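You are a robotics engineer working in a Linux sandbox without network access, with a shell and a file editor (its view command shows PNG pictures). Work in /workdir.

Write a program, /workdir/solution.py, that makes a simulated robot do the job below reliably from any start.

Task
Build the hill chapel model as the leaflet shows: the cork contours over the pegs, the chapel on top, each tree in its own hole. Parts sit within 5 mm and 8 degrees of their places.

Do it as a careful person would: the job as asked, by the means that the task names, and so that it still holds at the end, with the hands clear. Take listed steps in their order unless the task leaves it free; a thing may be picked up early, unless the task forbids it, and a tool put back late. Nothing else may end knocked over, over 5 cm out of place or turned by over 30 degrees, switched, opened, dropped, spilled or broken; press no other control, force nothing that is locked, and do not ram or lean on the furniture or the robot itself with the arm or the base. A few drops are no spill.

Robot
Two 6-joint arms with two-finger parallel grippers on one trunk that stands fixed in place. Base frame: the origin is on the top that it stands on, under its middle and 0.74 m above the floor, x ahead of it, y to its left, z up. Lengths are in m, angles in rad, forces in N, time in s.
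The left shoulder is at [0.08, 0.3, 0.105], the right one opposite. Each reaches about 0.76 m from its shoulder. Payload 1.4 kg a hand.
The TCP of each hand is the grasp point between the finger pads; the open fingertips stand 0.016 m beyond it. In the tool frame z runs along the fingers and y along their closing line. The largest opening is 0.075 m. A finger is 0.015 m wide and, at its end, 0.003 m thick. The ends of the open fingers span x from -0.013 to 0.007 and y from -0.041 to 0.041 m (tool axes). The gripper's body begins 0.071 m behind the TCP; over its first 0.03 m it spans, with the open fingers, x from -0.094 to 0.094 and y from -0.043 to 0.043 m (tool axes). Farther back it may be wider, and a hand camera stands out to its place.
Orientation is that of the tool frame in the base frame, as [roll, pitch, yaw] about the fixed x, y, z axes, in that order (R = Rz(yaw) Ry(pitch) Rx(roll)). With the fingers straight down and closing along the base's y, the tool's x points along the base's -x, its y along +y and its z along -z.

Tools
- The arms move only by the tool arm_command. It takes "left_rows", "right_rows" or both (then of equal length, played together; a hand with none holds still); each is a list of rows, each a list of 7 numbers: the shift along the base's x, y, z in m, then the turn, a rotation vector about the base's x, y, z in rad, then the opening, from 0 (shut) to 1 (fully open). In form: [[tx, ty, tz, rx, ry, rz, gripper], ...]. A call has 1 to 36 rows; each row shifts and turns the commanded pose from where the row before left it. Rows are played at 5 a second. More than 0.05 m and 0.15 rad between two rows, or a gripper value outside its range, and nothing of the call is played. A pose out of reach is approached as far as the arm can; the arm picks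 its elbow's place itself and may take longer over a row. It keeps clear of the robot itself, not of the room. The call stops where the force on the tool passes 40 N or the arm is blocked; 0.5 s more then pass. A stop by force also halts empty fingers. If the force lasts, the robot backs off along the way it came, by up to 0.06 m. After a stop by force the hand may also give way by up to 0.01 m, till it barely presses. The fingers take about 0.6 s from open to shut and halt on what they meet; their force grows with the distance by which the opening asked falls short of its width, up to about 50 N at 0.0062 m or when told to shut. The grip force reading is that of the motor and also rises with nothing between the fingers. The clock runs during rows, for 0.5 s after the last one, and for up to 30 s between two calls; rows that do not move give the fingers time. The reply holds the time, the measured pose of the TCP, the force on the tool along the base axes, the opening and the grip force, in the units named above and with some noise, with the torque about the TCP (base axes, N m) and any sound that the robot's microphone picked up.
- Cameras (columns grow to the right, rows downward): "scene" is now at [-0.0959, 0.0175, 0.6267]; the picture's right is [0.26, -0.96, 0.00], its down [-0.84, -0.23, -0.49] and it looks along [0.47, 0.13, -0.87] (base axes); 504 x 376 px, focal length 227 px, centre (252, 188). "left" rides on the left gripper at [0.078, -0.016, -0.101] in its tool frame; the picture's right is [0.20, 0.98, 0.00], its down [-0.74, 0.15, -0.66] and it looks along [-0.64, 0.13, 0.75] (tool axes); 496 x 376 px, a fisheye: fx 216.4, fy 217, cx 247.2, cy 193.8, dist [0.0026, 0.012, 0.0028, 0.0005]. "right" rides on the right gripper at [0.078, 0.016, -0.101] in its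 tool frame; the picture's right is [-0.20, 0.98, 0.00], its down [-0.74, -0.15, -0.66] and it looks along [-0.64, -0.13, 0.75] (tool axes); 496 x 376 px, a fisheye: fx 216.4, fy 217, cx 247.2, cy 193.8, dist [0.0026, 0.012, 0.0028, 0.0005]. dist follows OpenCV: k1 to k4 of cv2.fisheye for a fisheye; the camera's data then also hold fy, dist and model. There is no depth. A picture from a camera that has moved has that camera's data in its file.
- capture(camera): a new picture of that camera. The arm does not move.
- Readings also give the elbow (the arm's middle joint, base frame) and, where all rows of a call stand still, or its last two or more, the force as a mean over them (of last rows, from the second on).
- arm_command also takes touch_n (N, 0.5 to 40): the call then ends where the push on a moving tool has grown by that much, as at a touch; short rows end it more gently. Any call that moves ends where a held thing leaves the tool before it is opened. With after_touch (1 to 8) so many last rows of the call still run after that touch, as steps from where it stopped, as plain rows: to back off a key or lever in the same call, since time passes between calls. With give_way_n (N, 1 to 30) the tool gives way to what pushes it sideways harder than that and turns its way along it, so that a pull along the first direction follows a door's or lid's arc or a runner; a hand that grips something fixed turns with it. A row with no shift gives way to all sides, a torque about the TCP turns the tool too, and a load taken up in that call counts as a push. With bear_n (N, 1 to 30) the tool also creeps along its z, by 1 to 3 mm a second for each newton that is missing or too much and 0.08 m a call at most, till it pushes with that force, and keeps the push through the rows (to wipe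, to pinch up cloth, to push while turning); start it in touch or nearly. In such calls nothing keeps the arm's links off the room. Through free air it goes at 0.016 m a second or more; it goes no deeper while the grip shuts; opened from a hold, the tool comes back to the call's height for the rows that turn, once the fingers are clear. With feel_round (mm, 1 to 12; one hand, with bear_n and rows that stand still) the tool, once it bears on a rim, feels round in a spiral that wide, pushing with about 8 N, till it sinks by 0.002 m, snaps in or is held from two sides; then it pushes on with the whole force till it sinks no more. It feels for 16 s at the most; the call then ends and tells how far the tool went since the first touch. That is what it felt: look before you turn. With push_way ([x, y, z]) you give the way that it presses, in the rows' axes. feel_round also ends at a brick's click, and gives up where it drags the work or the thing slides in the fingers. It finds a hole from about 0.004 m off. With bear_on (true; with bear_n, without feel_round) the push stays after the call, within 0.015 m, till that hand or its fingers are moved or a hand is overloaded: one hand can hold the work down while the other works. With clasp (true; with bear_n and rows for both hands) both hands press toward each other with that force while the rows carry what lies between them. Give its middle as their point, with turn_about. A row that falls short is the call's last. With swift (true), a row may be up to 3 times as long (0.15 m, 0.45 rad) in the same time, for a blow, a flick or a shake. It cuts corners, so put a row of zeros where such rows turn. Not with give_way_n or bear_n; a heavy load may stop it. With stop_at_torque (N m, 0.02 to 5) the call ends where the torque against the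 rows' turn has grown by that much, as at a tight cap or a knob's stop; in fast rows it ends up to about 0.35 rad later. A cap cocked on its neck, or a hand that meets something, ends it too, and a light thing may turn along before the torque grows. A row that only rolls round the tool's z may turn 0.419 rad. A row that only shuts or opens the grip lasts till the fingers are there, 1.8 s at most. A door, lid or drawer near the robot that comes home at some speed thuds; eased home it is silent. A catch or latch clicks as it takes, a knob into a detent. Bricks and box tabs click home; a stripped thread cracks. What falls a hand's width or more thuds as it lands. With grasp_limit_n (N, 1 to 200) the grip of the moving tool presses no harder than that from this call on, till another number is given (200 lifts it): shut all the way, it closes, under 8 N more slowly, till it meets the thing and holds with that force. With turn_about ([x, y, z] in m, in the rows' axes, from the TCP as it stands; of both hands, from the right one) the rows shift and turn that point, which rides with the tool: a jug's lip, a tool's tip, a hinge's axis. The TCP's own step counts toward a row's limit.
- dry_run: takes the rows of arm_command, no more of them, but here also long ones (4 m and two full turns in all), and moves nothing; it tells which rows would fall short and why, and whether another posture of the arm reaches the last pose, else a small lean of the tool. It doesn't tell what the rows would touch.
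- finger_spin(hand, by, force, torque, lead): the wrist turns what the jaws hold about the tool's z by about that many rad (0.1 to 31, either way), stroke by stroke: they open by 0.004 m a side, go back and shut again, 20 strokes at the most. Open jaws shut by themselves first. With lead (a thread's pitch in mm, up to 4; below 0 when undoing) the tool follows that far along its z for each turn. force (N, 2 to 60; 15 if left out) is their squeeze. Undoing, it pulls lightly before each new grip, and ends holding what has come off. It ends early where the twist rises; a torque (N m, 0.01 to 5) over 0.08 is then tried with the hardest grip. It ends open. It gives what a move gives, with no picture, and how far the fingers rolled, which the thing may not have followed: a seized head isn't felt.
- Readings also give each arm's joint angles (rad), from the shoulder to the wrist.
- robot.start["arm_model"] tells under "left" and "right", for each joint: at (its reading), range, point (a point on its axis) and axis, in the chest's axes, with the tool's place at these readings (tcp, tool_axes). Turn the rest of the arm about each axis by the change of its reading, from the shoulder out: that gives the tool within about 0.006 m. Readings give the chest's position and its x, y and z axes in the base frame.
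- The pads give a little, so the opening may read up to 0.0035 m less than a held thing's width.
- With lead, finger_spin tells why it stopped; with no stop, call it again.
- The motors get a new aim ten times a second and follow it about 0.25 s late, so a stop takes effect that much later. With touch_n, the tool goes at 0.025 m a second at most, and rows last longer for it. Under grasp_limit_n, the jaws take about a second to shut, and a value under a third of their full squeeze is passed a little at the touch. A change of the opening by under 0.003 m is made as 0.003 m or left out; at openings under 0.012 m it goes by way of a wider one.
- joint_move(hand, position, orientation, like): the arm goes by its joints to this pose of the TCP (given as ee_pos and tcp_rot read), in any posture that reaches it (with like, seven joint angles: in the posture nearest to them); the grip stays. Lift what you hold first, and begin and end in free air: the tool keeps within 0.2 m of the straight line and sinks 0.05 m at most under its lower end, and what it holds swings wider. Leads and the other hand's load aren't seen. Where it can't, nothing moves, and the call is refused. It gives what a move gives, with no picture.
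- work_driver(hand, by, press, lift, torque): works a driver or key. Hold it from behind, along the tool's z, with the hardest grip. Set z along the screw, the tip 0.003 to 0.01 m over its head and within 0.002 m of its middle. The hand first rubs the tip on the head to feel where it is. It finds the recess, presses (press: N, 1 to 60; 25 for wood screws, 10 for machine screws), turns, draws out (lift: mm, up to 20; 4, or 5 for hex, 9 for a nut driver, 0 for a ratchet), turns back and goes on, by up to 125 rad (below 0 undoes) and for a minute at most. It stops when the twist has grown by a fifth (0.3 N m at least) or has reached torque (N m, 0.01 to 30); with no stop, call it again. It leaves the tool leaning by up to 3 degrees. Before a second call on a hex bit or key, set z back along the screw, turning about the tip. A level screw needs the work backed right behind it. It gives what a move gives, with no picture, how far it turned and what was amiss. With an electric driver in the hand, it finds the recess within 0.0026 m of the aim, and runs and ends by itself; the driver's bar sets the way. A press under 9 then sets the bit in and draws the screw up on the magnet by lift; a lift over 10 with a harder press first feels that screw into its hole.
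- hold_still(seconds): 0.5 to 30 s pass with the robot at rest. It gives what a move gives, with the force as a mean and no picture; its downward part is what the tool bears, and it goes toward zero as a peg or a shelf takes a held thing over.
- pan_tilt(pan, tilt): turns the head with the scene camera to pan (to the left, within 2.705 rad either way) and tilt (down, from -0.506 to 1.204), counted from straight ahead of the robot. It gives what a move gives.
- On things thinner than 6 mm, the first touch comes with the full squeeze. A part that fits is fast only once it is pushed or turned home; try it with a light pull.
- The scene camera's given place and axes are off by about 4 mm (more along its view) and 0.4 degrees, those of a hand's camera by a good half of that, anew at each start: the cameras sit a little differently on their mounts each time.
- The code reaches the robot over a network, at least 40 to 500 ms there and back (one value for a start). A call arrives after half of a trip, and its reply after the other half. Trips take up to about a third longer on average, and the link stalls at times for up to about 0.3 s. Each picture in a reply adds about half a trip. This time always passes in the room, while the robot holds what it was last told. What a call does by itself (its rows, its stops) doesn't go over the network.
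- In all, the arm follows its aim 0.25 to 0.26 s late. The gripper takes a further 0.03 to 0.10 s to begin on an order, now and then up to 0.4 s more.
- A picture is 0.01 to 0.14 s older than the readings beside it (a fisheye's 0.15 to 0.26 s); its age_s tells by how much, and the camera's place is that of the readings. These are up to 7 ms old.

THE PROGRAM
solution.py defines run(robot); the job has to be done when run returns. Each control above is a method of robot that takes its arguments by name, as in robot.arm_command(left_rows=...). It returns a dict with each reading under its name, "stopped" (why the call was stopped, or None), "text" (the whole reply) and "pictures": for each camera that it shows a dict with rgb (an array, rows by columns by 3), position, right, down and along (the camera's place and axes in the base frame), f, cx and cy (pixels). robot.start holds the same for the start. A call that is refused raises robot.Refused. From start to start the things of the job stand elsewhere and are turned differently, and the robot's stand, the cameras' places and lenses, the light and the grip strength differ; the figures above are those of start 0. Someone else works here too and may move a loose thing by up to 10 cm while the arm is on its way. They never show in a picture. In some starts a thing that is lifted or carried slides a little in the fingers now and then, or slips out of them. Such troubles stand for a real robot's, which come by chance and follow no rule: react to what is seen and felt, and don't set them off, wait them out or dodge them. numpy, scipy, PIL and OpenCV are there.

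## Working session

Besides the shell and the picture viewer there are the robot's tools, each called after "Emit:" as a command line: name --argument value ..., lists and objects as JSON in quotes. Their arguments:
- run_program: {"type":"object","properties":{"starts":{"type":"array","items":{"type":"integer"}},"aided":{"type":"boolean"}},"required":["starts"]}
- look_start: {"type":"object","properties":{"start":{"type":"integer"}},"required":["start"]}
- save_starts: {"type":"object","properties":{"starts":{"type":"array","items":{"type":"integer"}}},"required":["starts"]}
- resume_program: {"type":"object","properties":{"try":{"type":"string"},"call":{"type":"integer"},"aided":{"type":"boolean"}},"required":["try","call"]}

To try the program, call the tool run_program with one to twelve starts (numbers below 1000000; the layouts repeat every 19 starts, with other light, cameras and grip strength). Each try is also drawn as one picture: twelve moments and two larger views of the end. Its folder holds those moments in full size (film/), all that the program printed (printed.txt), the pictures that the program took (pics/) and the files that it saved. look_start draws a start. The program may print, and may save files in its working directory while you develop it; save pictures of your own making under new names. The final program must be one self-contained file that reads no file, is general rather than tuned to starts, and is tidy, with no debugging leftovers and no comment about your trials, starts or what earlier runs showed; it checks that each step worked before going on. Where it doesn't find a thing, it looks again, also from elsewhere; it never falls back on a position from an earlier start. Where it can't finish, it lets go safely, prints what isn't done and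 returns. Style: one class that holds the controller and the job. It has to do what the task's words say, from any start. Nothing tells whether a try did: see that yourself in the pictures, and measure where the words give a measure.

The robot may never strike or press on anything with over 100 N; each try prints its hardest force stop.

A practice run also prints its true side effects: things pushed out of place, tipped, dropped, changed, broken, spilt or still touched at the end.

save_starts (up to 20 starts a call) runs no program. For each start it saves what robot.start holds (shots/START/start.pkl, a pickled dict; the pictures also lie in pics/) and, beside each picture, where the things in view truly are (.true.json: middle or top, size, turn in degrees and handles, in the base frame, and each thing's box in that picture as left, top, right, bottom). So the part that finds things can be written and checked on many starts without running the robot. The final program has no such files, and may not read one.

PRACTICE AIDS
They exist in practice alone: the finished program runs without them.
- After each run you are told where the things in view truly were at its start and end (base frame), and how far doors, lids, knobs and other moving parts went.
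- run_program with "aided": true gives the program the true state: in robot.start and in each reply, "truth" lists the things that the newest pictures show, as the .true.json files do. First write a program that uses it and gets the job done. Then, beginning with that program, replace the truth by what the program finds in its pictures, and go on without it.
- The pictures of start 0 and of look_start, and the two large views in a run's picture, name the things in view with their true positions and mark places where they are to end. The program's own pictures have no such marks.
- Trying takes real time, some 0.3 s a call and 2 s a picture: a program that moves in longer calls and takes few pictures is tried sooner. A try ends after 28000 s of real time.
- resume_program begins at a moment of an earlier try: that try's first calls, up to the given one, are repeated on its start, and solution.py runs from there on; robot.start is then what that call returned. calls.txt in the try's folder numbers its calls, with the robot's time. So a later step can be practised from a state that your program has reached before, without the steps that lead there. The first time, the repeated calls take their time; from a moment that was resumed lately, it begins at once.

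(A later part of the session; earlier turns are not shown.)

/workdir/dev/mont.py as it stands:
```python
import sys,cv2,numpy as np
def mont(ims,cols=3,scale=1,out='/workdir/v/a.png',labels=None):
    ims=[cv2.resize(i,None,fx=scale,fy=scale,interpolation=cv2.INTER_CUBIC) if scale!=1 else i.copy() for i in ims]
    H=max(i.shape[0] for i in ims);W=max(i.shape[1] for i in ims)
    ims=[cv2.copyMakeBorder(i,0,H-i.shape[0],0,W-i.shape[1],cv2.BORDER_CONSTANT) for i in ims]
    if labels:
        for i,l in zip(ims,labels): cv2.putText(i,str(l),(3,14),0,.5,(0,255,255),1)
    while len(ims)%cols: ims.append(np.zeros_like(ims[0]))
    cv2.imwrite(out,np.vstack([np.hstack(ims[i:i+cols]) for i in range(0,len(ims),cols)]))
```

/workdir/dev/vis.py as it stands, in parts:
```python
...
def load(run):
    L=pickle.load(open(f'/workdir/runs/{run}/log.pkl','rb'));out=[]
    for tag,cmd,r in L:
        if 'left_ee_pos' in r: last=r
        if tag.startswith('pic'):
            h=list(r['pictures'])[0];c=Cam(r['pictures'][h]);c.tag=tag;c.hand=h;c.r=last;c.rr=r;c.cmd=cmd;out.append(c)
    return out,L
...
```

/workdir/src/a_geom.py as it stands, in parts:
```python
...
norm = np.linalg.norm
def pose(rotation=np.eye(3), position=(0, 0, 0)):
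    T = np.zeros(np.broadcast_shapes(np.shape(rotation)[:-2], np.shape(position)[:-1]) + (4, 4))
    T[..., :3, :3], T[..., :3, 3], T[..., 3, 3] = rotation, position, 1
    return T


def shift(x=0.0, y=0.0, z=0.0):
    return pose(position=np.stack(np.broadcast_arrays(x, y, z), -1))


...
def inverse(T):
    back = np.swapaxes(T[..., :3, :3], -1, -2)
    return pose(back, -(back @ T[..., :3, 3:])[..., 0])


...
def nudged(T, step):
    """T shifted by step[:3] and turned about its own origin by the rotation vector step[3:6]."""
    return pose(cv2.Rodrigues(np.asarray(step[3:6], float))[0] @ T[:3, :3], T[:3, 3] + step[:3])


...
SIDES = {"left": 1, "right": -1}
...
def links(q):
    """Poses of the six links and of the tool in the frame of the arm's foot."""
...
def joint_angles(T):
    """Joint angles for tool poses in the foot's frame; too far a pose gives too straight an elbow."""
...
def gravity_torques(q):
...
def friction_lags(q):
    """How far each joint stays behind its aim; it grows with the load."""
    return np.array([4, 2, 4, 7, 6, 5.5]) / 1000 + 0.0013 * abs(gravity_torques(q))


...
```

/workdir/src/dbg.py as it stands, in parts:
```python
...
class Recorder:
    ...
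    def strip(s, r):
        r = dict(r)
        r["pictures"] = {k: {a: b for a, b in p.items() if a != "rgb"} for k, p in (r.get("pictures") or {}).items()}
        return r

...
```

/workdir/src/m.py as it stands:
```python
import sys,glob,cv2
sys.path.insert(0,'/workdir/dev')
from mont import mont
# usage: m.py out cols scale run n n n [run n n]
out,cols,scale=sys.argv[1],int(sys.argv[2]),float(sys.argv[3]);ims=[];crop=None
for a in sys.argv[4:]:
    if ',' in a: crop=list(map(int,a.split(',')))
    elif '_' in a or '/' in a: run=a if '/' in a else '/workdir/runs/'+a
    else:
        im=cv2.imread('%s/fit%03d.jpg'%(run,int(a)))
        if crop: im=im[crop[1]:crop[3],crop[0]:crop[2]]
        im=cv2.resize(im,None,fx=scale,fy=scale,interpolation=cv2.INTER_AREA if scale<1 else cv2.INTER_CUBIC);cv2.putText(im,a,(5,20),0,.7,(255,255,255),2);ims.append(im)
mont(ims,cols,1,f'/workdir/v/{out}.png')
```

```bash
cd /workdir/src; cat > ev.py <<'E'
import sys,re,glob
# events in the logs of a run
for f in sorted(glob.glob(f'/workdir/runs/{sys.argv[1]}*/log.txt'),key=lambda f:int(re.findall(r'start(\d+)',f)[0])):
    out=[];part=''
    for l in open(f):
        w=l.split()
        if len(w)<3 or not w[0].isdigit(): out.append(l.strip()[:100]);continue
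        n,k=w[0],w[2]
        if k=='mount' and w[3]!='->': part=' '.join(w[3:5]) if w[4].isdigit() else w[3];continue
        e=None
        if k=='STOPPED': e='SLIP' if 'left the tool' in l else 'STOP '+l.split('):')[-1].strip()[:40]
        elif k=='SOUND': e=l.split('SOUND')[1].strip()[:50]
        elif 'LOST' in l: e=' '.join(re.findall(r'LOST \w+(?: \d)?(?= )',l+' '))
        elif k=='NO': e='NOPLAN'
        elif len(w)>3 and w[3]=='->' and k in('take','carry','lower','find','tow','travel'): e=k+'!'
        elif k=='travel' and w[4]=='False': e='travel!'
        elif k in('press','set_aside','tow','shift_aside') and w[3]!='->': e=k
        elif k=='plan' and 'None' not in l: e='relay'
        elif k=='look' and 'upd' in l:
            u=[float(x) for x in l.split('upd')[1].split()[:6]]
            if max(map(abs,u[:3]))>9 or max(map(abs,u[3:]))>9: e='upd(%s)'%' '.join('%.0f'%x for x in u)
        if e:
            if part: out.append('['+part+']');part=''
            out.append(n+':'+e)
    print(f.split('/')[-2],' '.join(out)[:int(sys.argv[2]) if sys.argv[2:] else 900])
E
python3 ev.py 014
```

```text
014_start6 [small] 73:relay 104:LOST nave [smallest] 112:relay [nave] 162:take! [tower] 183:relay
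014_start7 [small] 101:LOST nave [nave] 146:NOPLAN
014_start8 [small] 75:relay [smallest] 115:relay 143:SLIP 143:travel! 143:carry! [nave] 166:relay
014_start10 [small] 73:relay [smallest] 121:upd(11 -2 -0 0 2 2) [spire] 189:LOST spire 189:take!
014_start12 [medium] 66:LOST nave [smallest] 98:relay [nave] 144:relay
014_start16 [largest] 13:LOST largest 16:take! [smallest] 115:relay
014_start17 [large] 36:LOST large LOST nave 39:take! 51:take! 60:take! 69:take! 78:take! 87:take! 96:take! 105:take!
014_start19 [medium] 73:LOST nave [smallest] 100:relay 103:upd(2 13 1 -4 -2 1) [nave] 141:LOST nave 141:take! 142:relay [tower] 193:take!
014_start21 [small] 76:relay [smallest] 119:upd(-11 1 5 -0 -2 -1) 129:LOST spruce 3 [tower] 170:relay 175:LOST tower 178:take! 179:relay 183:LOST tower 186:take! 187:relay 191:LOST tower 194:take! 195:relay 199:LOST tower 202:take! 203:relay 207:LOST tower 210:take! 211:relay 215:LOST tower 218:take! 219:relay 223:LOST tower 226:take! 227:relay 231:LOST tower 234:take! 235:relay 239:LOST tower 242:take!
014_start25 [medium] 77:LOST nave [small] 81:relay [smallest] 120:relay [tower] 185:relay 189:LOST tower 192:take! 193:relay 195:upd(0 1 1 -12 -0 -25) 195:take! 195:relay 208:LOST tower 208:carry! 208:set_aside 210:carry!
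014_start26 [small] 88:LOST nave
014_start27 [small] 81:relay [smallest] 121:relay 124:upd(2 13 -0 -0 -1 1) 126:LOST smallest 129:take! [nave] 151:relay
```

```bash
cd /workdir/runs; s(){ awk -v a=$2 -v z=$3 '$1>=a&&$1<=z' 014_start$1/log.txt | grep -v "settle.*n 0" | cut -c1-170 | sed 's/   */ /g'; echo; }; s 17 32 52; s 21 170 186; s 25 185 210
```

```text
 32 50 look 0.86 largest 236/271 | upd 0.0 -1.1 -0.1 0.4 -0.0 0.1 | off 0.2 0.0 -0.1 -0.1 -0.2 0.2
 32 50 mount large large at (0.000, 0.000)
 32 50 plan left at [-38.8 2.4 18.5] z [-0. -0.1 -1. ] spot None
 32 50 take left large
 33 58 travel left True [-90.4 -15.2 125.3 62.4 -0.9 -12.8] err [ -8.4 2.2 -6. -5.7 8.4 -16.8]
 34 58 look 0.82 large 322/350 nave 13/71 | upd -1.6 0.1 -0.2 -0.2 -0.2 -0.0
 35 60 glide -0.8 0.4 23.7 -0.4 -0.4 0.3 F [-0. -1. 1.] open 66.7
 36 60 look 0.79 LOST large LOST nave | upd 0.0 0.6 0.1 0.0 -0.1 0.1
 38 63 glide -0.4 -2.1 22.0 -0.3 -0.1 -0.3 F [ 0. -0. -2.] open 66.7
 39 63 look 0.85 | upd -0.0 0.2 0.3 0.0 -0.0 0.2
 39 63 take -> False
 39 63 find large
 40 63 look 0.87 | upd -0.1 0.0 -0.0 0.0 0.0 0.0
 40 63 search large False
 41 66 travel left True [-61.3 -5. 93.9 79. -2.1 3.3] err [ -3.4 22.9 -112. 79.7 5.7 -7.8]
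 42 66 look 0.90 | upd -0.0 -0.1 -0.0 0.1 0.0 -0.0
 42 66 search large 148.9 76.0 0.0 0.0 0.0 12.4
 42 66 plan left at [-38.8 1.5 18.8] z [-0. -0.2 -1. ] spot None
 42 66 take left large
 43 70 travel left True [-80.3 -9.4 120.6 56.2 -1.6 -1.5] err [ -5.5 8.8 -89.2 90.1 7.1 -9.9]
 44 70 look 0.92 large 305/335 | upd 0.5 -0.2 0.1 0.1 0.0 -0.1
 45 72 glide -0.6 0.6 21.6 -0.5 -0.1 0.1 F [-0. -0. 1.] open 66.7
 46 72 look 0.93 large 369/384 | upd 0.2 1.3 -0.1 -0.1 -0.1 -0.2
 48 74 settle -1.8 0.0 21.6 -0.5 -0.1 -0.1 => -1.2 3.0 18.4 -0.0 -0.2 -0.5 n 2 F [0. 0. 1.]
 50 77 glide 0.5 -1.8 18.8 -0.2 -0.2 -0.3 F [ 1. 0. -2.] open 66.7
 51 77 look 0.91 large 273/304 tower 18/32 | upd -0.3 0.0 -0.5 -0.0 -0.0 0.1
 51 77 take -> False
 51 77 plan left at [-38.8 1.5 18.8] z [-0. -0.2 -1. ] spot None
 51 77 take left large
 52 79 travel left True [-80.4 -9.5 120.6 56.3 -1.4 -1.5] err [ 0.5 -12.4 -62.7 75.7 -0.5 -2.4]

170 255 look 0.81 nave 121/159 | upd 3.3 1.2 2.8 0.0 0.0 0.1 | off -0.1 0.0 0.4 -0.0 -0.0 -0.3
170 255 mount tower tower at (-0.022, 0.000)
170 255 plan left at [ 0. 5.2 50.4] z [-0. -0.4 -0.9] spot [384. 20.]
170 255 take left tower
171 265 travel right True [ 0.5 -17.2 64.2 85.9 0. 0. ] err [ 6. 1.5 -18.9 -6. -9. 7.4]
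172 269 travel left True [-16.1 46.5 43.1 68.9 -15.3 36.2] err [ 6.8 -1.4 7.9 -1.8 2.4 0.2]
173 269 look 0.73 rack 90/161 tower 69/113 | upd 0.3 -0.6 0.4 0.1 0.0 0.0
174 271 glide 0.2 0.2 -1.1 -0.1 0.1 0.1 F [ 1. -1. 1.] open 48.9
175 271 look 0.78 rack 87/154 LOST tower | upd 0.2 0.2 0.0 -0.1 0.1 -0.1
177 274 glide -1.2 -1.8 -4.0 0.1 0.2 -0.2 F [-8. 1. -3.] open 48.9
178 274 look 0.80 rack 95/159 | upd 0.5 0.3 0.1 -0.0 0.1 -0.1
178 274 take -> False
178 274 find tower
179 274 look 0.89 | upd 0.0 -0.0 0.0 -0.0 0.0 0.0
179 274 search tower 550.4 126.1 0.0 0.0 0.0 34.5
179 274 plan left at [ 0. 5.2 50.4] z [-0. -0.4 -0.9] spot [384. 20.]
179 274 take left tower
180 279 travel left True [-15.8 46.8 41.4 70.3 -16. 37.8] err [ -0.9 -14.3 29.7 -17.3 6. -5.2]
181 279 look 0.74 rack 91/160 tower 71/116 | upd -1.1 -0.3 -0.7 -1.0 -0.2 -1.7
182 282 glide -0.5 1.3 -0.4 -0.3 0.1 -0.0 F [ 0. -1. 2.] open 48.9
183 282 look 0.79 rack 87/153 LOST tower | upd 0.4 -0.3 0.7 0.1 -0.0 -0.0
185 285 glide -1.4 -2.4 -3.2 0.1 0.3 -0.2 F [-9. 1. -3.] open 48.9
186 285 look 0.78 rack 91/159 | upd 0.4 0.4 0.0 -0.1 0.1 -0.1
186 285 take -> False
186 285 find tower

185 268 look 0.85 nave 125/167 | upd -0.1 -0.3 0.1 0.5 0.1 0.7 | off 0.3 -0.0 0.2 -0.1 -0.0 -0.8
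185 268 mount tower tower at (-0.022, 0.000)
185 268 plan left at [ 0. 5.7 49.9] z [-0. -0.5 -0.9] spot [432. 20.]
185 268 take left tower
186 277 travel left True [-14.1 47.1 43. 71.7 -23.5 42.4] err [-0.5 -2.5 9.4 0.9 5.4 -8.2]
187 277 look 0.73 rack 93/158 tower 62/130 | upd -0.3 -0.4 0.3 0.1 0.1 -0.1
188 279 glide 1.9 3.3 -0.2 0.2 -0.1 0.2 F [1. 0. 2.] open 47.7
189 279 look 0.79 LOST tower | upd 0.3 -0.2 0.1 0.1 0.1 -0.1
191 283 glide -1.2 -2.2 -5.6 0.2 0.4 -0.3 F [-6. 0. -3.] open 47.7
192 283 look 0.87 | upd -0.3 0.6 -0.0 -0.0 -0.0 -0.1
192 283 take -> False
192 283 find tower
193 283 look 0.91 | upd -0.0 -0.0 0.0 -0.0 -0.0 -0.0
193 283 search tower 548.4 123.2 0.0 0.0 0.0 86.6
193 283 plan left at [ 0. 5.2 50.4] z [-0. -0.4 -0.9] spot [384. 20.]
193 283 take left tower
194 290 travel left True [-20.7 44.9 45.4 67.9 5.2 -18.9] err [ 0.4 -5.7 10.1 -10. -7.3 7.8]
195 290 look 0.90 tower 84/111 | upd 0.1 0.8 0.7 -11.5 -0.2 -24.6
195 290 take -> False
195 290 plan left at [ 0. 5.7 49.9] z [-0. -0.5 -0.9] spot [432. 20.]
195 290 take left tower
196 296 travel left True [-24.6 46.5 43.2 71.7 20.2 -47.2] err [ 1.7 -22.9 47.6 -31.1 -5. 5.8]
197 296 look 0.90 tower 107/115 | upd 0.0 0.6 0.6 -0.7 0.0 -1.3
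198 298 glide -2.2 -1.2 -2.6 0.2 0.4 -0.4 F [ 2. -2. 2.] open 47.7
199 298 look 0.81 baseboard 56/97 tower 125/171 | upd 1.0 0.7 1.0 -0.1 0.1 -0.2
201 301 settle -1.7 -1.8 -1.3 0.3 0.3 -0.6 => -0.9 -0.2 -2.2 0.6 -0.1 0.0 n 2 F [ 4. -2. 1.]
202 302 glide -1.1 0.0 2.7 0.3 0.1 0.0 F [ 5. -3. 1.] open 47.7
204 304 settle -1.1 0.1 2.8 0.3 0.1 0.0 => -0.0 -0.3 -2.4 0.3 -0.2 -0.1 n 2 F [2. 0. 0.]
206 307 glide 1.0 3.0 -8.7 -0.0 0.5 0.6 F [-4. 3. -2.] open 27.1
206 307 put left tower at (-0.022, 0.000)
206 307 carry left
207 312 travel left True [-35.3 21.5 84.7 45.7 -4.7 2.6] err [ 4.7 0.9 0.3 3.4 2.5 -5.7]
208 312 look 0.79 LOST tower | upd 0.0 0.0 0.0 -0.0 -0.0 -0.0
208 312 carry -> None
208 312 put -> False
208 312 set_aside left tower at (-0.022, 0.000)
208 312 put left tower at (-0.022, 0.000)
208 312 carry left
209 314 travel left True [-37.4 17.2 90.6 44.1 -4.2 0.8] err [ 1.6 0.7 -3. 2.1 2.5 -2.6]
210 314 look 0.81 | upd -0.0 -0.0 0.0 -0.0 -0.0 0.0
210 314 carry -> None
210 314 put -> False
210 314 set_aside -> None
210 314 mount -> False
```

```bash
cd /workdir/src; python3 m.py c15 3 0.62 014_start17 34 36 39 014_start21 172 175 178 014_start25 189 195 208
```

```text
[ WARN:0@0.025] global loadsave.cpp:275 findDecoder imread_('/workdir/runs/014_start21/fit172.jpg'): can't open/read file: check file path/integrity
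Traceback (most recent call last):
  File "/workdir/src/m.py", line 12, in <module>
    im=cv2.resize(im,None,fx=scale,fy=scale,interpolation=cv2.INTER_AREA if scale<1 else cv2.INTER_CUBIC);cv2.putText(im,a,(5,20),0,.7,(255,255,255),2);ims.append(im)
cv2.error: OpenCV(4.12.0) /io/opencv/modules/imgproc/src/resize.cpp:4208: error: (-215:Assertion failed) !ssize.empty() in function 'resize'
```

```bash
cd /workdir/src; python3 m.py c15 3 0.6 014_start17 34 36 46 014_start21 173 175 178 014_start25 189 199 208; python3 - <<'E'
import pickle,numpy as np
from tools import *
L=pickle.load(open('/workdir/runs/014_start17/log.pkl','rb'))
for n in (33,35,38,45,47,48): 
    r=L[n][2];T=pose(Rotation.from_euler('xyz',r['left_tcp_rot']).as_matrix(),r['left_ee_pos']);print(n,np.degrees(joint_angles(shift(-.06,-.3)@T)).round(1),r['left_ee_pos'],[l for l in r['text'].split('\n') if not l.startswith(('left_','right_','chest','head','time'))])
E
```

```text
33 [-90.9 -15.  124.9  62.1  -0.4 -13.7] [0.0453, 0.1065, 0.0893] ["left joints allow a turn about the tool's z of: [2.443, -1.92]"]
35 [-91.3 -13.4 131.1  54.4  -0.4 -13.9] [0.0441, 0.1058, 0.0572] ["left hand out of reach, approached as far as the arm can: row 3 (row 3: the arm would meet the robot's body; short by 0.009 m and 0.0 rad)", "left joints allow a turn about the tool's z of: [0.0, -1.92]"]
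38 [-91.  -15.3 112.1  75.   -0.3 -13.6] [0.0454, 0.1079, 0.1461] ["left joints allow a turn about the tool's z of: [2.443, -1.92]"]
45 [-80.8  -7.4 126.7  47.6  -1.4  -1.9] [0.093, 0.0613, 0.0556] ["left joints allow a turn about the tool's z of: [0.349, -2.094]"]
47 [-80.7  -7.3 126.8  47.5  -1.3  -1.7] [0.0937, 0.0622, 0.0544] ["left joints allow a turn about the tool's z of: [0.349, -2.094]"]
48 [-80.8  -7.4 127.3  47.3  -1.3  -1.4] [0.0935, 0.0635, 0.0527] ["left joints allow a turn about the tool's z of: [0.349, -2.094]"]
```

View /workdir/v/c15.png

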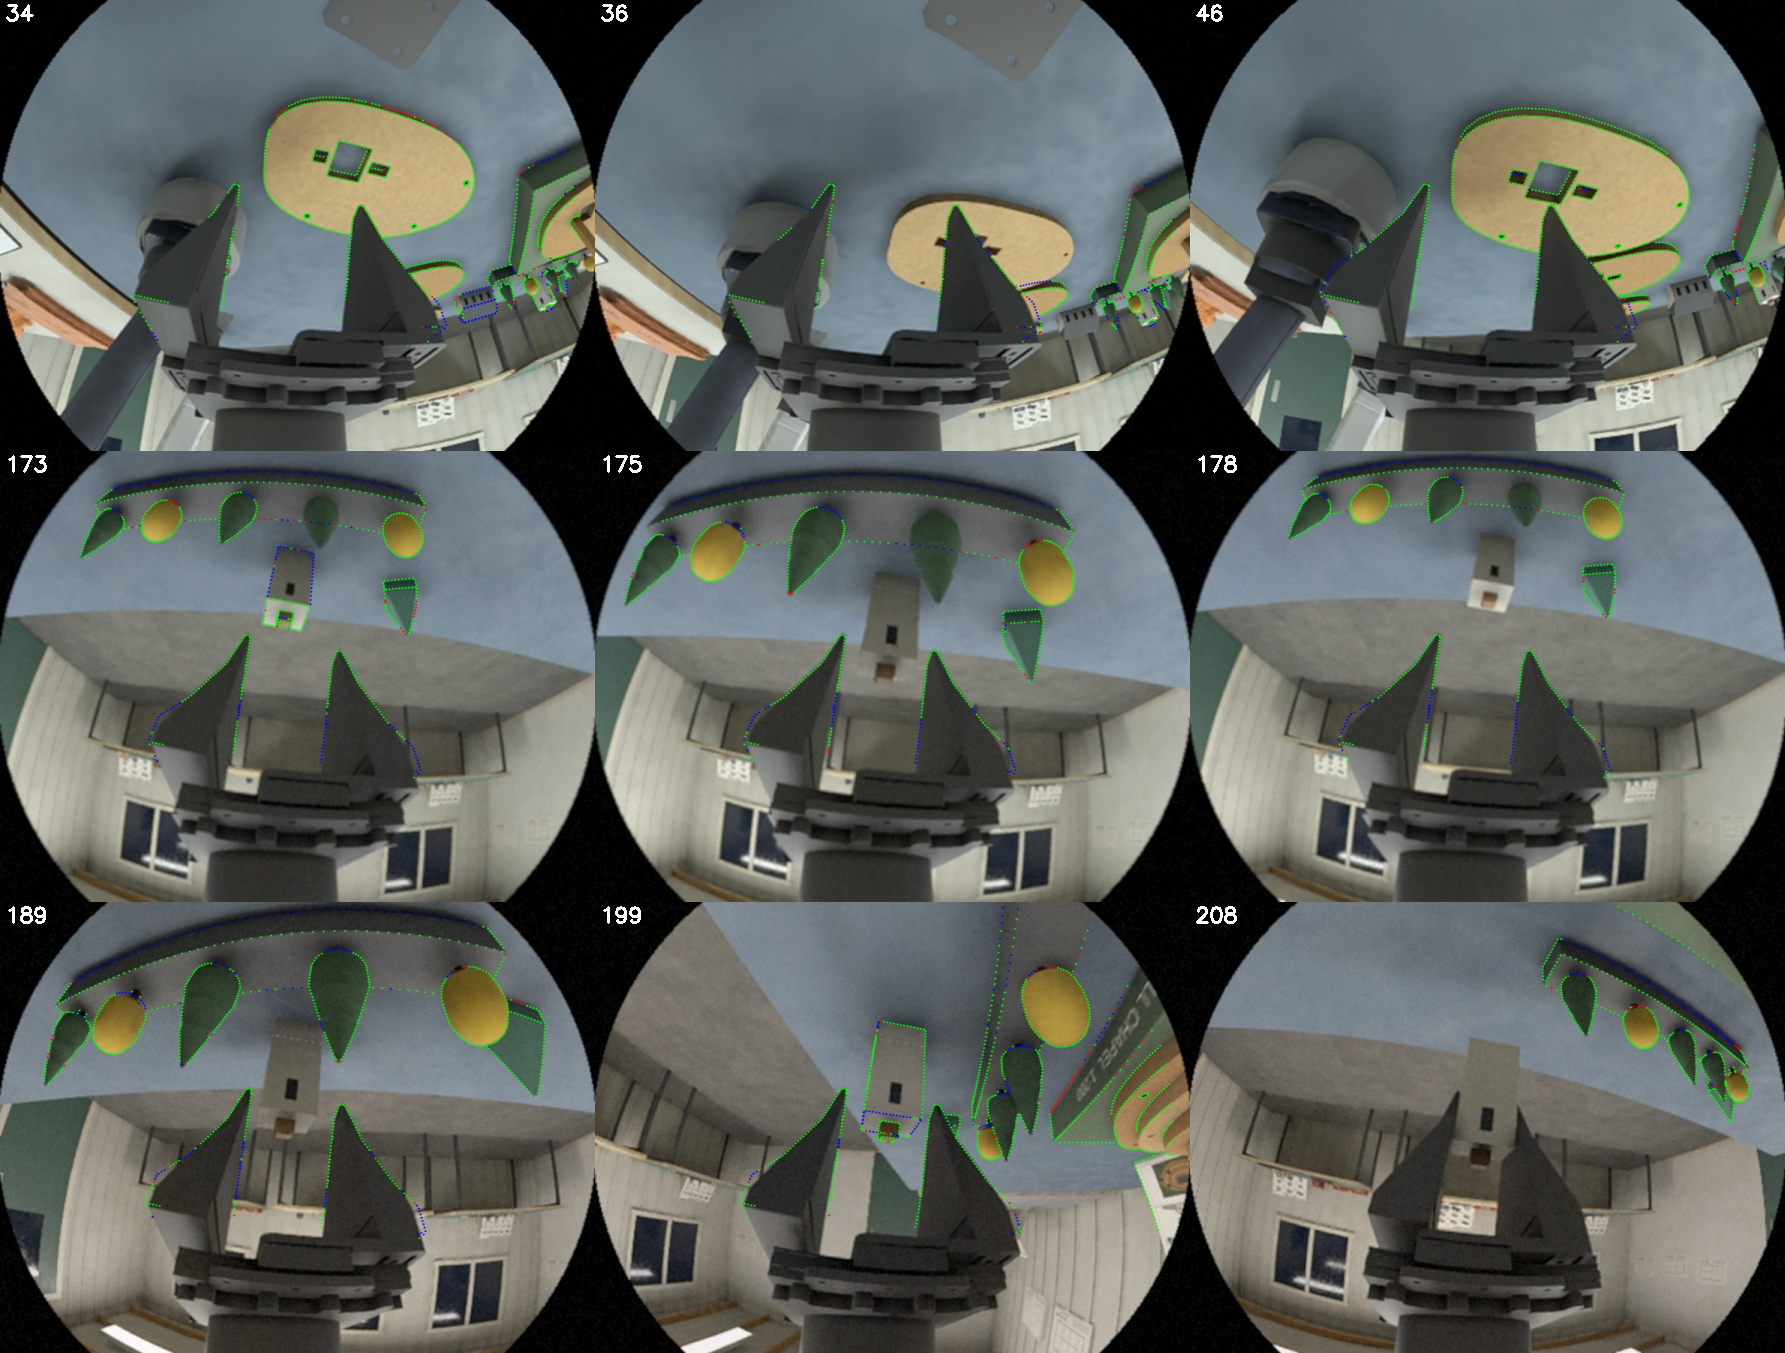

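```bash
cd /workdir/runs; s(){ awk -v a=$2 -v z=$3 '$1>=a&&$1<=z' 014_start$1/log.txt | grep -v "settle" | cut -c1-150 | sed 's/   */ /g'; echo; }; s 7 145 146 | tail -n 6; grep "search nave" 014_start7/log.txt;  s 8 139 150; s 19 188 193|tail -n 9; s 6 156 162 | tail -n 8; cd ../src; python3 m.py c16 3 0.45 014_start7 101 014_start10 189 014_start27 124 126 014_start19 141 014_start21 129
```

```text
145 226 find nave
146 226 look 0.89 | upd -0.0 0.0 -0.0 -0.0 0.0 0.0
146 226 search nave 36.0 225.0 0.0 0.0 0.0 90.4
146 226 NO PLAN
146 226 mount -> False

  9    21   search nave 472.5 29.4 0.0 0.0 0.0 27.4
146   226     search nave 36.0 225.0 0.0 0.0 0.0 90.4
140 259 glide 0.9 0.5 0.9 0.0 -0.2 0.1 F [-0. -1. 1.] open 69.8
142 264 glide 1.2 1.4 -3.5 0.4 0.4 0.1 F [ 2. -2. -2.] open 52.8
142 264 put left smallest at (0.000, 0.000)
142 264 carry left
143 266 STOPPED stopped in row 7 (left hand): the held thing left the tool; the commanded pose is now the measured one
143 266 travel left False [-14.7 0.5 93.5 74.5 16.1 -51.2] err [-453.7 230.7 -216.9 16.9 15.1 -93.6]
143 266 carry -> None
143 266 put -> False
143 266 find smallest
144 266 look 0.71 leaflet 34/75 | upd 0.0 0.0 0.0 0.0 0.0 0.0
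144 266 search smallest 308.8 20.8 0.0 0.0 0.0 8.7
144 266 plan left at [-3.4 -0.3 19.1] z [ 0.3 0. -0.9] spot None
144 266 take left smallest
145 270 travel left True [-52.4 16.9 93.6 60.3 17.3 -60.2] err [ 1.6 -2.7 9.5 -10.4 -2.9 0. ]
146 270 look 0.77 leaflet 39/79 smallest 168/184 | upd -0.1 1.0 0.2 0.1 -0.0 0.5
147 273 glide -1.3 -1.3 -0.9 0.2 0.2 -0.3 F [-0. -0. 2.] open 70.0
148 273 look 0.72 leaflet 18/41 largest 18/35 smallest 208/213 tower 10/38 nave 38/66 | upd -0.3 0.5 0.3 -0.2 -0.0 0.0
150 276 glide 0.1 -0.0 0.4 0.1 0.1 0.0 F [ 0. -1. 3.] open 69.8

188 314 glide -0.9 -1.3 -7.5 -0.4 0.6 0.2 F [6. 5. 0.] open 48.2
192 319 glide -1.5 5.9 0.5 0.2 -0.0 0.4 F [10. 8. 2.] open 48.2
193 319 look 0.85 leaflet 31/68 tower 102/120 | upd 0.3 -0.3 -0.1 0.1 0.0 0.1
193 319 take -> False
193 319 plan right at [-7.4 0. 47.6] z [ 0.8 0. -0.6] spot None
193 319 take right tower

156 228 glide -0.2 -1.5 -1.3 0.1 0.2 0.0 F [ 0. -0. 0.] open 53.8
157 228 look 0.79 baseboard 19/48 nave 131/192 | upd -0.2 0.8 0.4 -0.2 0.1 -0.0
161 234 glide 1.8 3.2 -3.5 -0.2 0.0 0.0 F [-4. 4. -2.] open 53.8
162 234 look 0.88 baseboard 71/119 nave 144/159 | upd -0.0 0.3 0.4 0.0 0.0 0.1
162 234 take -> False
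162 234 plan left at [-5.6 0. 20.7] z [ 0.5 0. -0.9] spot None
162 234 take left nave
```

View /workdir/v/c16.png

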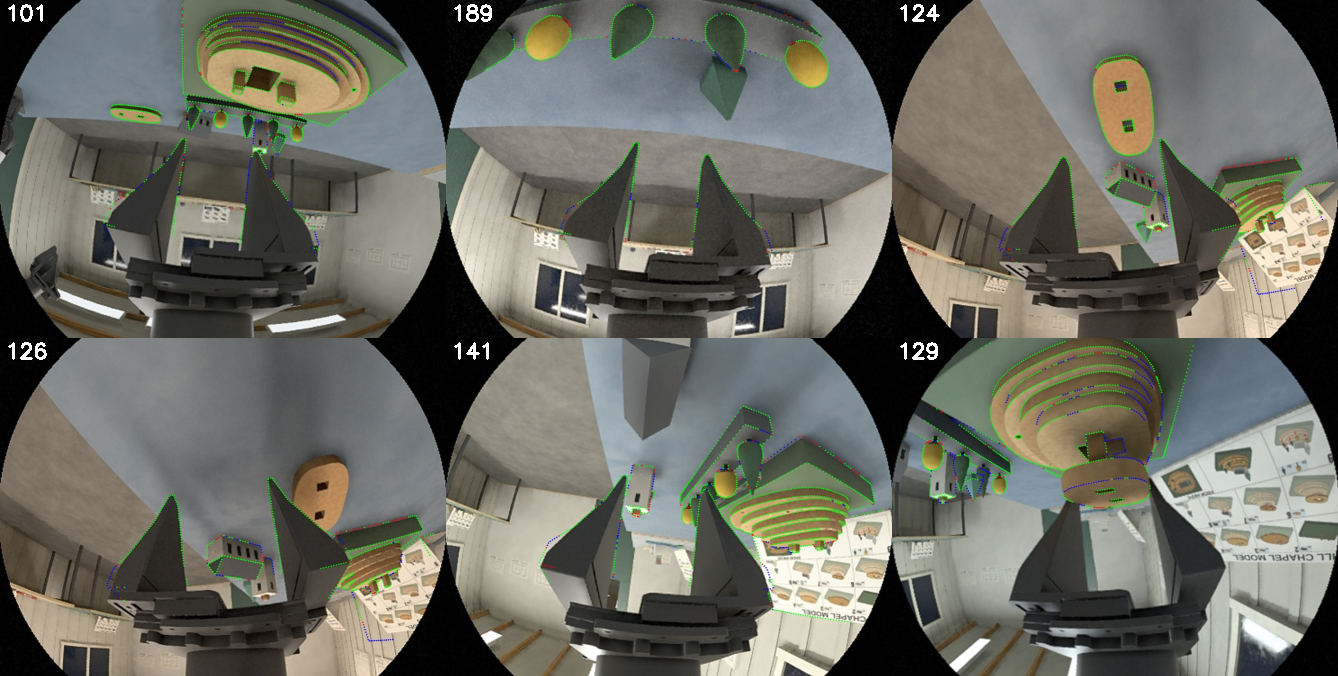

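```bash
cd /workdir/runs; s(){ awk -v a=$2 -v z=$3 '$1>=a&&$1<=z' 014_start$1/log.txt | cut -c1-150 | sed 's/   */ /g'; echo; }; s 19 184 192; s 6 154 161; python3 - <<'E'
import pickle,glob,collections
for f in sorted(glob.glob('/workdir/runs/014*/log.pkl')):
    L=pickle.load(open(f,'rb'));o=[]
    for n,(name,kw,r) in enumerate(L):
        for l in r.get('text','').split('\n'):
            if 'reach' in l or 'short' in l: o.append((n,l.split('can:')[-1][-95:]))
    print(f.split('/')[-2],len(o),o[:3])
E
```

```text
184 310 travel right True [ 35.2 52.7 43.8 32.9 16.9 -10.7] err [ -2.2 -0.8 1.8 1.7 -10.5 7.3]
185 310 look 0.90 tower 109/115 | upd -1.6 0.9 0.4 0.1 -0.2 0.1
186 312 glide 0.2 -0.6 0.0 -0.0 -0.0 -0.0 F [-1. -1. -0.] open 48.2
187 312 look 0.78 baseboard 14/26 tower 65/116 | upd -0.9 0.3 -0.2 0.1 -0.2 -0.1
187 312 settle 0.4 -1.1 -0.8 -0.1 0.2 -0.0 => 0.4 -1.1 -0.8 -0.1 0.2 -0.0 n 0 F 0
188 314 glide -0.9 -1.3 -7.5 -0.4 0.6 0.2 F [6. 5. 0.] open 48.2
190 316 settle -1.0 -1.3 -7.6 -0.4 0.6 0.2 => 1.9 2.8 12.6 0.9 -0.6 0.5 n 2 F [-2. -1. -0.]
192 319 glide -1.5 5.9 0.5 0.2 -0.0 0.4 F [10. 8. 2.] open 48.2

154 226 travel left True [-34.2 51.1 41.5 76.3 25.2 -64.7] err [ 2.1 -2.7 7.3 -5. -5.4 -4.4]
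155 226 look 0.87 nave 128/145 | upd -1.8 -0.8 1.8 1.2 0.1 2.5
156 228 glide -0.2 -1.5 -1.3 0.1 0.2 0.0 F [ 0. -0. 0.] open 53.8
157 228 look 0.79 baseboard 19/48 nave 131/192 | upd -0.2 0.8 0.4 -0.2 0.1 -0.0
159 231 settle -0.2 -2.4 -1.0 0.1 -0.0 -0.1 => 1.8 -2.0 4.0 0.3 -0.4 0.2 n 2 F [-7. 4. -2.]
161 234 glide 1.8 3.2 -3.5 -0.2 0.0 0.0 F [-4. 4. -2.] open 53.8

014_start10 0 []
014_start12 0 []
014_start16 0 []
014_start17 1 [(35, " row 3 (row 3: the arm would meet the robot's body; short by 0.009 m and 0.0 rad)")]
014_start19 0 []
014_start21 0 []
014_start25 0 []
014_start26 0 []
014_start27 0 []
014_start6 0 []
014_start7 0 []
014_start8 0 []
```

```bash
cd /workdir/src; export OMP_NUM_THREADS=1; cat > t10.py <<'E'
from tools import *
from scipy.optimize import least_squares
np.set_printoptions(precision=1,suppress=True,linewidth=170)
def data(f,h):
    L=pickle.load(open(f,'rb'));foot=inverse(shift(.06,.3*SIDES[h]))
    meas=lambda r:foot@pose(Rotation.from_euler('xyz',r[h+'_tcp_rot']).as_matrix(),r[h+'_ee_pos'])
    C=meas(L[0][2]);out=[];q0=joint_angles(C);sense=np.zeros(6)
    for n,(name,kw,r) in enumerate(L):
        rows=kw.get(h+'_rows')
        if not rows: continue
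        if r['stopped'] or 'short' in r['text']: break
        path=[joint_angles(C)]
        for w in rows: C=nudged(C,np.array(w));path.append(joint_angles(C))
        q=joint_angles(meas(r));path=np.array(path)
        if len(rows)<36 and len(rows)>1:
            d=np.diff(path,axis=0);last=d[-2];ok=(abs(q-q0)>.004)&(abs(last)>.002)&(np.sign(last)==np.sign(q-q0))
            out.append((n,C,q,np.sign(last)*ok,norm(r[h+'_contact_force'])))
        q0=q
    return out,meas(L[0][2])
if __name__=='__main__':
  for s,h in ((6,'left'),(19,'left'),(19,'right'),(8,'left'),(10,'left'),(12,'left'),(12,'right'),(16,'left'),(27,'left'),(26,'left')):
    D,C0=data(f'/workdir/runs/014_start{s}/log.pkl',h);C=np.array([d[1] for d in D]);q=np.array([d[2] for d in D]);S=np.array([d[3] for d in D])
    lag=np.array([friction_lags(x) for x in q]);G=np.array([gravity_torques(x) for x in q]);m=S!=0
    def res(p,cart,joint,grav):
        c=C.copy();c[:,:3,3]+=cart*p[:3];c[:,:3,:3]=c[:,:3,:3]@cv2.Rodrigues(cart*p[3:6])[0]
        return ((joint_angles(c)-q-S*lag*(1+p[6:12])-joint*p[12:18]-grav*G*p[18:24])*1e3)
    o=[]
    for mode in ((0,1,0),(1,0,0),(1,0,1),(1,1,1)):
        r=least_squares(lambda p:np.r_[res(p,*mode)[m],p*10],np.zeros(24),loss='soft_l1',f_scale=2);e=res(r.x,*mode)
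        o.append(np.array([np.sqrt(np.mean(np.minimum(e[m[:,j],j]**2,400))) for j in range(6)]))
        if mode==(1,0,1): p=r.x
    print(s,h,len(D),*o,'\n   start',C0[:3,3]*1e3,'P0',(C0[:3,3]+p[:3])*1e3,p[3:6]*1e3,'fr',p[6:12],'g',p[19:22]*1e3)
E
python3 t10.py
```

```text
6 left 189 [2.8 5.7 7.7 6.8 2.7 3.2] [3.  5.5 7.5 6.8 2.8 3.2] [3.  5.5 7.5 6.7 2.7 3.3] [3.  5.5 7.5 6.6 2.7 3.3] 
   start [335.5  -4.4 122.8] P0 [335.7  -3.8 122. ] [-1.4  0.7 -2.4] fr [ 0.1 -0.1 -0.   0.1  0.1  0.2] g [ 0.1  0.2 -1.9]
19 left 202 [2.4 7.4 8.2 6.5 3.  3.9] [2.4 6.9 7.6 6.4 3.3 3.7] [2.5 6.9 7.5 6.3 3.2 3.7] [2.4 7.  7.5 6.3 3.1 3.8] 
   start [335.1  -4.3 121.5] P0 [335.2  -5.6 122. ] [ 2.5  2.  -0.7] fr [ 0.1 -0.2  0.1  0.   0.1  0.1] g [-0.   0.8 -3.5]
19 right 48 [1.3 4.3 8.8 6.3 2.8 1.7] [2.1 5.5 8.9 5.8 3.7 2.3] [1.8 3.9 8.8 5.6 2.6 1.8] [1.6 3.6 8.4 5.4 2.7 2. ] 
   start [337.1   5.3 124.6] P0 [336.7   4.8 124.6] [-1.6  0.6 -2. ] fr [ 0.1 -0.  -0.3 -0.2  0.   0.1] g [ 0.6 -0.1  5.4]
8 left 74 [2.1 3.  5.7 5.2 2.4 2.6] [2.5 3.  5.2 4.5 2.5 2.6] [2.2 2.7 4.9 4.2 2.3 2.6] [2.1 2.5 4.7 4.3 2.3 2.7] 
   start [336.6  -4.2 121.1] P0 [336.5  -4.1 121.3] [-2.4  0.1  2.5] fr [-0.1 -0.1 -0.1  0.  -0.1 -0.1] g [ 0.2  0.8 -0.4]
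10 left 169 [2.5 5.2 8.2 6.3 2.6 2.6] [2.4 4.9 8.2 6.3 2.7 2.6] [2.5 4.7 8.2 6.1 2.7 2.7] [2.4 4.7 8.  6.1 2.5 2.6] 
   start [336.7  -4.5 121.1] P0 [337.1  -4.8 123. ] [-0.4 -2.1  0.1] fr [ 0.  -0.1 -0.1 -0.1 -0.   0.2] g [ 0.3  0.6 -3.1]
12 left 202 [2.5 7.1 6.5 6.6 5.1 3. ] [2.5 7.1 6.4 6.6 5.1 3. ] [2.6 7.  6.4 6.6 5.1 3. ] [2.3 7.1 6.3 6.5 5.1 3. ] 
   start [336.2  -4.7 121.6] P0 [336.2  -4.9 121.1] [-1.1  1.3  0.1] fr [ 0.  -0.2  0.1  0.2  0.2  0. ] g [0.1 0.1 1.8]
12 right 42 [1.2 2.8 6.8 6.8 2.7 1.9] [1.8 3.  6.7 6.6 2.9 2. ] [1.3 2.8 6.7 6.6 2.7 1.9] [1.2 2.7 6.6 6.3 2.8 2. ] 
   start [337.6   4.4 124.5] P0 [336.9   4.3 124.5] [-0.1  0.8  0.5] fr [ 0.  -0.  -0.2 -0.   0.   0. ] g [0.2 0.2 2.5]
16 left 193 [3.1 6.7 8.  7.1 3.4 3.8] [2.9 6.4 7.5 7.  3.5 3.7] [3.  6.3 7.4 6.9 3.4 3.7] [2.9 6.3 7.3 6.7 3.4 3.7] 
   start [336.4  -4.1 121. ] P0 [335.6  -3.2 120.3] [ 2.1  0.6 -0.6] fr [-0.  -0.1  0.   0.  -0.  -0.2] g [ 0.3 -0.  -1.2]
27 left 205 [2.7 5.7 7.3 6.9 2.7 3.2] [2.8 5.8 7.3 6.9 2.8 3.2] [2.7 5.6 7.3 6.9 2.6 3.2] [2.8 5.6 7.3 6.8 2.6 3.2] 
   start [336.4  -4.3 121. ] P0 [336.3  -4.4 120.8] [ 0.  -0.6  0.9] fr [ 0.  -0.1 -0.   0.2  0.   0. ] g [0.2 0.4 0.9]
26 left 153 [2.  4.5 7.5 6.2 3.6 3.3] [2.3 4.4 7.5 6.2 3.4 3.2] [2.3 4.4 7.3 6.1 3.4 3.2] [2.3 4.4 7.3 6.1 3.4 3.2] 
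   start [336.8  -4.4 121.3] P0 [336.8  -4.9 122.6] [ 0.8  1.5 -1.1] fr [ 0.1 -0.  -0.3 -0.2  0.1 -0.1] g [ 0.  1. -6.]
```

```bash
cd /workdir/src; export OMP_NUM_THREADS=1; cat > t11.py <<'E'
from tools import *
np.set_printoptions(precision=0,suppress=True,linewidth=170)
def show(run,h,a,z):
    L=pickle.load(open(f'/workdir/runs/{run}/log.pkl','rb'));foot=inverse(shift(.06,.3*SIDES[h]))
    meas=lambda r:foot@pose(Rotation.from_euler('xyz',r[h+'_tcp_rot']).as_matrix(),r[h+'_ee_pos'])
    C=meas(L[0][2]);q0=joint_angles(C)
    for n,(name,kw,r) in enumerate(L):
        rows=kw.get(h+'_rows')
        if not rows: continue
        c0=joint_angles(C)
        for w in rows: C=nudged(C,np.array(w))
        q=joint_angles(meas(r));c=joint_angles(C)
        if a<=n<=z: print(n,len(rows),'q',np.degrees(q[1:4]),'dc',(c-c0)[:5]*1e3,'dq',(q-q0)[:5]*1e3,'c-q',(c-q)[:5]*1e3,'lag',friction_lags(q)[:5]*1e3,'F',np.array(r[h+'_contact_force']))
        q0=q
if __name__=='__main__':
    show('014_start19','right',184,200);show('014_start6','left',154,170)
E
python3 t11.py
```

```text
184 21 q [53. 44. 33.] dc [ 606. 1236. -348. -932.  292.] dq [ 601. 1224. -364. -904.  280.] c-q [  4.  14.   8. -11.   7.] lag [ 4. 19. 12.  8.  6.] F [ 0. -0.  2.]
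186 5 q [61. 40. 28.] dc [ 22. 142. -90. -77.  -9.] dq [ 21. 139. -68. -79.  -1.] c-q [  6.  17. -14.  -9.  -1.] lag [ 4. 20. 12.  8.  6.] F [-1. -1. -0.]
188 2 q [61. 43. 25.] dc [  2. -34.  73. -51.  -5.] dq [  1.   5.  60. -52.   3.] c-q [  7. -22.  -1.  -9.  -9.] lag [ 4. 20. 12.  8.  6.] F [6. 5. 0.]
189 2 q [61. 43. 26.] dc [ -4.  20. -37.  31.   8.] dq [-1. -4. -8.  3. -1.] c-q [  4.   2. -31.  20.  -0.] lag [ 4. 20. 12.  8.  6.] F [-4. -3. -2.]
190 2 q [61. 40. 27.] dc [-1. -4.  3. -3.  9.] dq [  1.  -2. -45.  22.   8.] c-q [ 2. -0. 17. -5.  0.] lag [ 4. 20. 12.  8.  6.] F [-2. -1. -0.]
191 1 q [60. 41. 27.] dc [0. 0. 0. 0. 0.] dq [-0. -1.  2. -2. -0.] c-q [ 2.  0. 15. -3.  1.] lag [ 4. 20. 12.  8.  6.] F [-3. -2. -0.]
192 7 q [54. 39. 35.] dc [ -16. -147.  -12.  143.   12.] dq [ -10. -112.  -34.  145.   11.] c-q [ -4. -34.  37.  -5.   1.] lag [ 4. 19. 12.  8.  6.] F [10.  8.  2.]
194 2 q [53. 42. 34.] dc [ -2.  -8.  52. -41. -23.] dq [ -2. -12.  60. -25. -14.] c-q [ -5. -31.  29. -21.  -7.] lag [ 4. 19. 12.  8.  6.] F [6. 4. 1.]
196 6 q [60. 40. 28.] dc [ 18. 168. -80. -80. -11.] dq [  7. 118. -32. -95.  -8.] c-q [  6.  19. -19.  -6. -11.] lag [ 4. 19. 12.  8.  6.] F [-6. -6. -0.]
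198 2 q [60. 41. 27.] dc [ -5. -21.  38. -16.  38.] dq [ -2.  -1.  14. -13.  24.] c-q [ 3. -1.  4. -9.  3.] lag [ 4. 19. 12.  8.  6.] F [4. 2. 0.]
199 3 q [60. 43. 26.] dc [ 11.  20.  37. -34. -39.] dq [  8.   6.  36. -33. -31.] c-q [  6.  12.   5. -10.  -5.] lag [ 4. 20. 12.  8.  6.] F [2. 1. 2.]
200 3 q [60. 43. 25.] dc [ -4. -16. -10.  -3.  17.] dq [ -2.  -2.   7. -12.  10.] c-q [  3.  -1. -12.   0.   2.] lag [ 4. 20. 12.  8.  6.] F [0. 0. 0.]
154 13 q [51. 42. 76.] dc [-302.  908. -902.  -54.  148.] dq [-312.  900. -923.  -33.  151.] c-q [ 0. 18.  3. -5.  2.] lag [ 4. 17. 11.  7.  6.] F [ 0. -1.  2.]
156 6 q [51. 54. 62.] dc [  33.  -10.  226. -256.  -23.] dq [  28.    0.  207. -246.  -12.] c-q [  6.   7.  21. -15.  -9.] lag [ 4. 18. 11.  7.  6.] F [ 0. -0.  0.]
158 2 q [51. 54. 62.] dc [ -4. -12. -17.  19.  22.] dq [-0. -2.  6. -4.  8.] c-q [ 3. -3. -1.  8.  5.] lag [ 4. 18. 11.  7.  6.] F [ 1. -1.  0.]
159 2 q [51. 52. 63.] dc [  0.   1. -17.   7.   2.] dq [ -0.   4. -29.  22.   1.] c-q [ 3. -6. 11. -6.  6.] lag [ 4. 18. 11.  7.  6.] F [-7.  4. -2.]
160 1 q [51. 53. 63.] dc [0. 0. 0. 0. 0.] dq [ 0. -2.  4. -4. -1.] c-q [ 2. -4.  7. -3.  7.] lag [ 4. 18. 11.  7.  6.] F [-5.  2. -1.]
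161 7 q [51. 38. 78.] dc [ -27.   41. -325.  300.    3.] dq [ -22.    7. -261.  259.    3.] c-q [ -2.  31. -56.  38.   8.] lag [ 4. 17. 11.  7.  6.] F [-4.  4. -2.]
163 3 q [49. 45. 72.] dc [  -2.  -76.  172. -116.  -20.] dq [ -2. -40. 133. -90.  -4.] c-q [ -3.  -5. -17.  12.  -8.] lag [ 4. 17. 11.  7.  6.] F [ 6. -4.  3.]
165 7 q [50. 55. 61.] dc [  31.   42.  188. -210.   -8.] dq [  25.   21.  175. -201.   -5.] c-q [  4.  16.  -3.   3. -11.] lag [ 4. 17. 11.  7.  6.] F [-4.  3. -0.]
167 3 q [50. 55. 61.] dc [ -2. -16. -14.   7.  20.] dq [-0.  0. -9.  7.  2.] c-q [ 1. -0. -9.  3.  7.] lag [ 4. 17. 11.  7.  6.] F [-4.  2. -1.]
168 3 q [51. 57. 59.] dc [  6.  20.  54. -50. -19.] dq [  2.   7.  32. -40.  -6.] c-q [ 6. 13. 13. -7. -6.] lag [ 4. 18. 11.  7.  6.] F [-1.  0.  2.]
169 1 q [51. 57. 59.] dc [0. 0. 0. 0. 0.] dq [-0.  4. -1. -2.  1.] c-q [ 6.  8. 14. -5. -7.] lag [ 4. 18. 11.  7.  6.] F [-1.  0.  3.]
170 7 q [51. 44. 73.] dc [ -32.   -9. -257.  268.   18.] dq [ -23.   -8. -216.  247.    7.] c-q [ -3.   7. -26.  17.   4.] lag [ 4. 17. 11.  7.  6.] F [-4.  3. -3.]
```

```bash
cd /workdir/src; export OMP_NUM_THREADS=1; cat > t12.py <<'E'
from t10 import *
R=[]
for f in glob.glob('/workdir/runs/014*/log.pkl'):
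  for h in SIDES:
    D,_=data(f,h)
    for n,C,q,S,F in D:
        if abs(S[1:4]).all():
            c=joint_angles(C);e=c-q-S*friction_lags(q);T=links(q+e)[-1];U=links(q)[-1];d=(T-U)[:3,3];rad=U[:3,3]*[1,1,0]/norm(U[:2,3])
            R.append(np.r_[np.degrees(q[2]),e*1e3,d@rad*1e3,d[2]*1e3,S[2]])
R=np.array(R)
for lo,hi in((25,40),(40,45),(45,50),(50,60),(60,75),(75,90),(90,110),(110,180)):
  for s in (1,-1):
    m=(R[:,0]>=lo)&(R[:,0]<hi)&(R[:,-1]==s)
    if m.sum()>3: print(lo,s,m.sum(),'med',np.median(R[m,2:9],0)[[0,1,2,5,6]],'mad',(1.48*np.median(abs(R[m,2:9]-np.median(R[m,2:9],0)),0))[[0,1,2,5,6]])
E
python3 t12.py
```

```text
25 -1 24 med [-2.4 -3.1  1.9 -0.2  2.6] mad [ 9.2 23.2 13.7  1.2  1.6]
40 1 18 med [-4.  -3.2 -1.8  1.   3. ] mad [7.9 7.1 7.8 0.8 2. ]
40 -1 15 med [-2.6  0.  -1.8  0.5  1.7] mad [ 6.9 11.8  8.4  1.   1.3]
45 1 20 med [-0.3 -4.1 -2.3  1.3  3.1] mad [12.3 12.9 11.4  0.8  4.7]
45 -1 9 med [-0.6  1.5  0.   0.   0.8] mad [ 3.3 18.3  7.   0.9  2. ]
50 1 42 med [-3.5 -0.  -5.4  1.5  3.2] mad [ 7.5 13.8 12.9  1.1  2.6]
50 -1 19 med [ 1.2 -3.6  2.7  0.8  1.5] mad [5.7 9.9 7.6 0.9 1.7]
60 1 58 med [-4.9 -0.3 -2.9  0.8  2.4] mad [3.5 7.  5.4 0.8 1.2]
60 -1 53 med [-1.1  0.6 -2.4  0.2  0.2] mad [4.8 7.3 7.8 1.1 1.3]
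75 1 96 med [-2.5 -0.4 -1.   0.6  1.4] mad [5.4 7.3 5.7 1.1 1.6]
75 -1 49 med [-1.9 -2.3  1.8  0.1  0.4] mad [3.8 8.2 7.2 1.2 1.6]
90 1 137 med [-1.8  0.6 -2.6  0.5  1.2] mad [4.5 6.8 5.2 1.3 1.6]
90 -1 49 med [-1.4 -2.   2.  -0.1  1.1] mad [3.5 6.1 5.5 1.  0.9]
110 1 130 med [-1.3 -3.1 -2.   1.3  1. ] mad [4.1 4.3 5.9 0.9 1.1]
110 -1 23 med [-1.3 -2.6  0.9  0.7  1.2] mad [3.7 4.9 4.  0.6 0.6]
```

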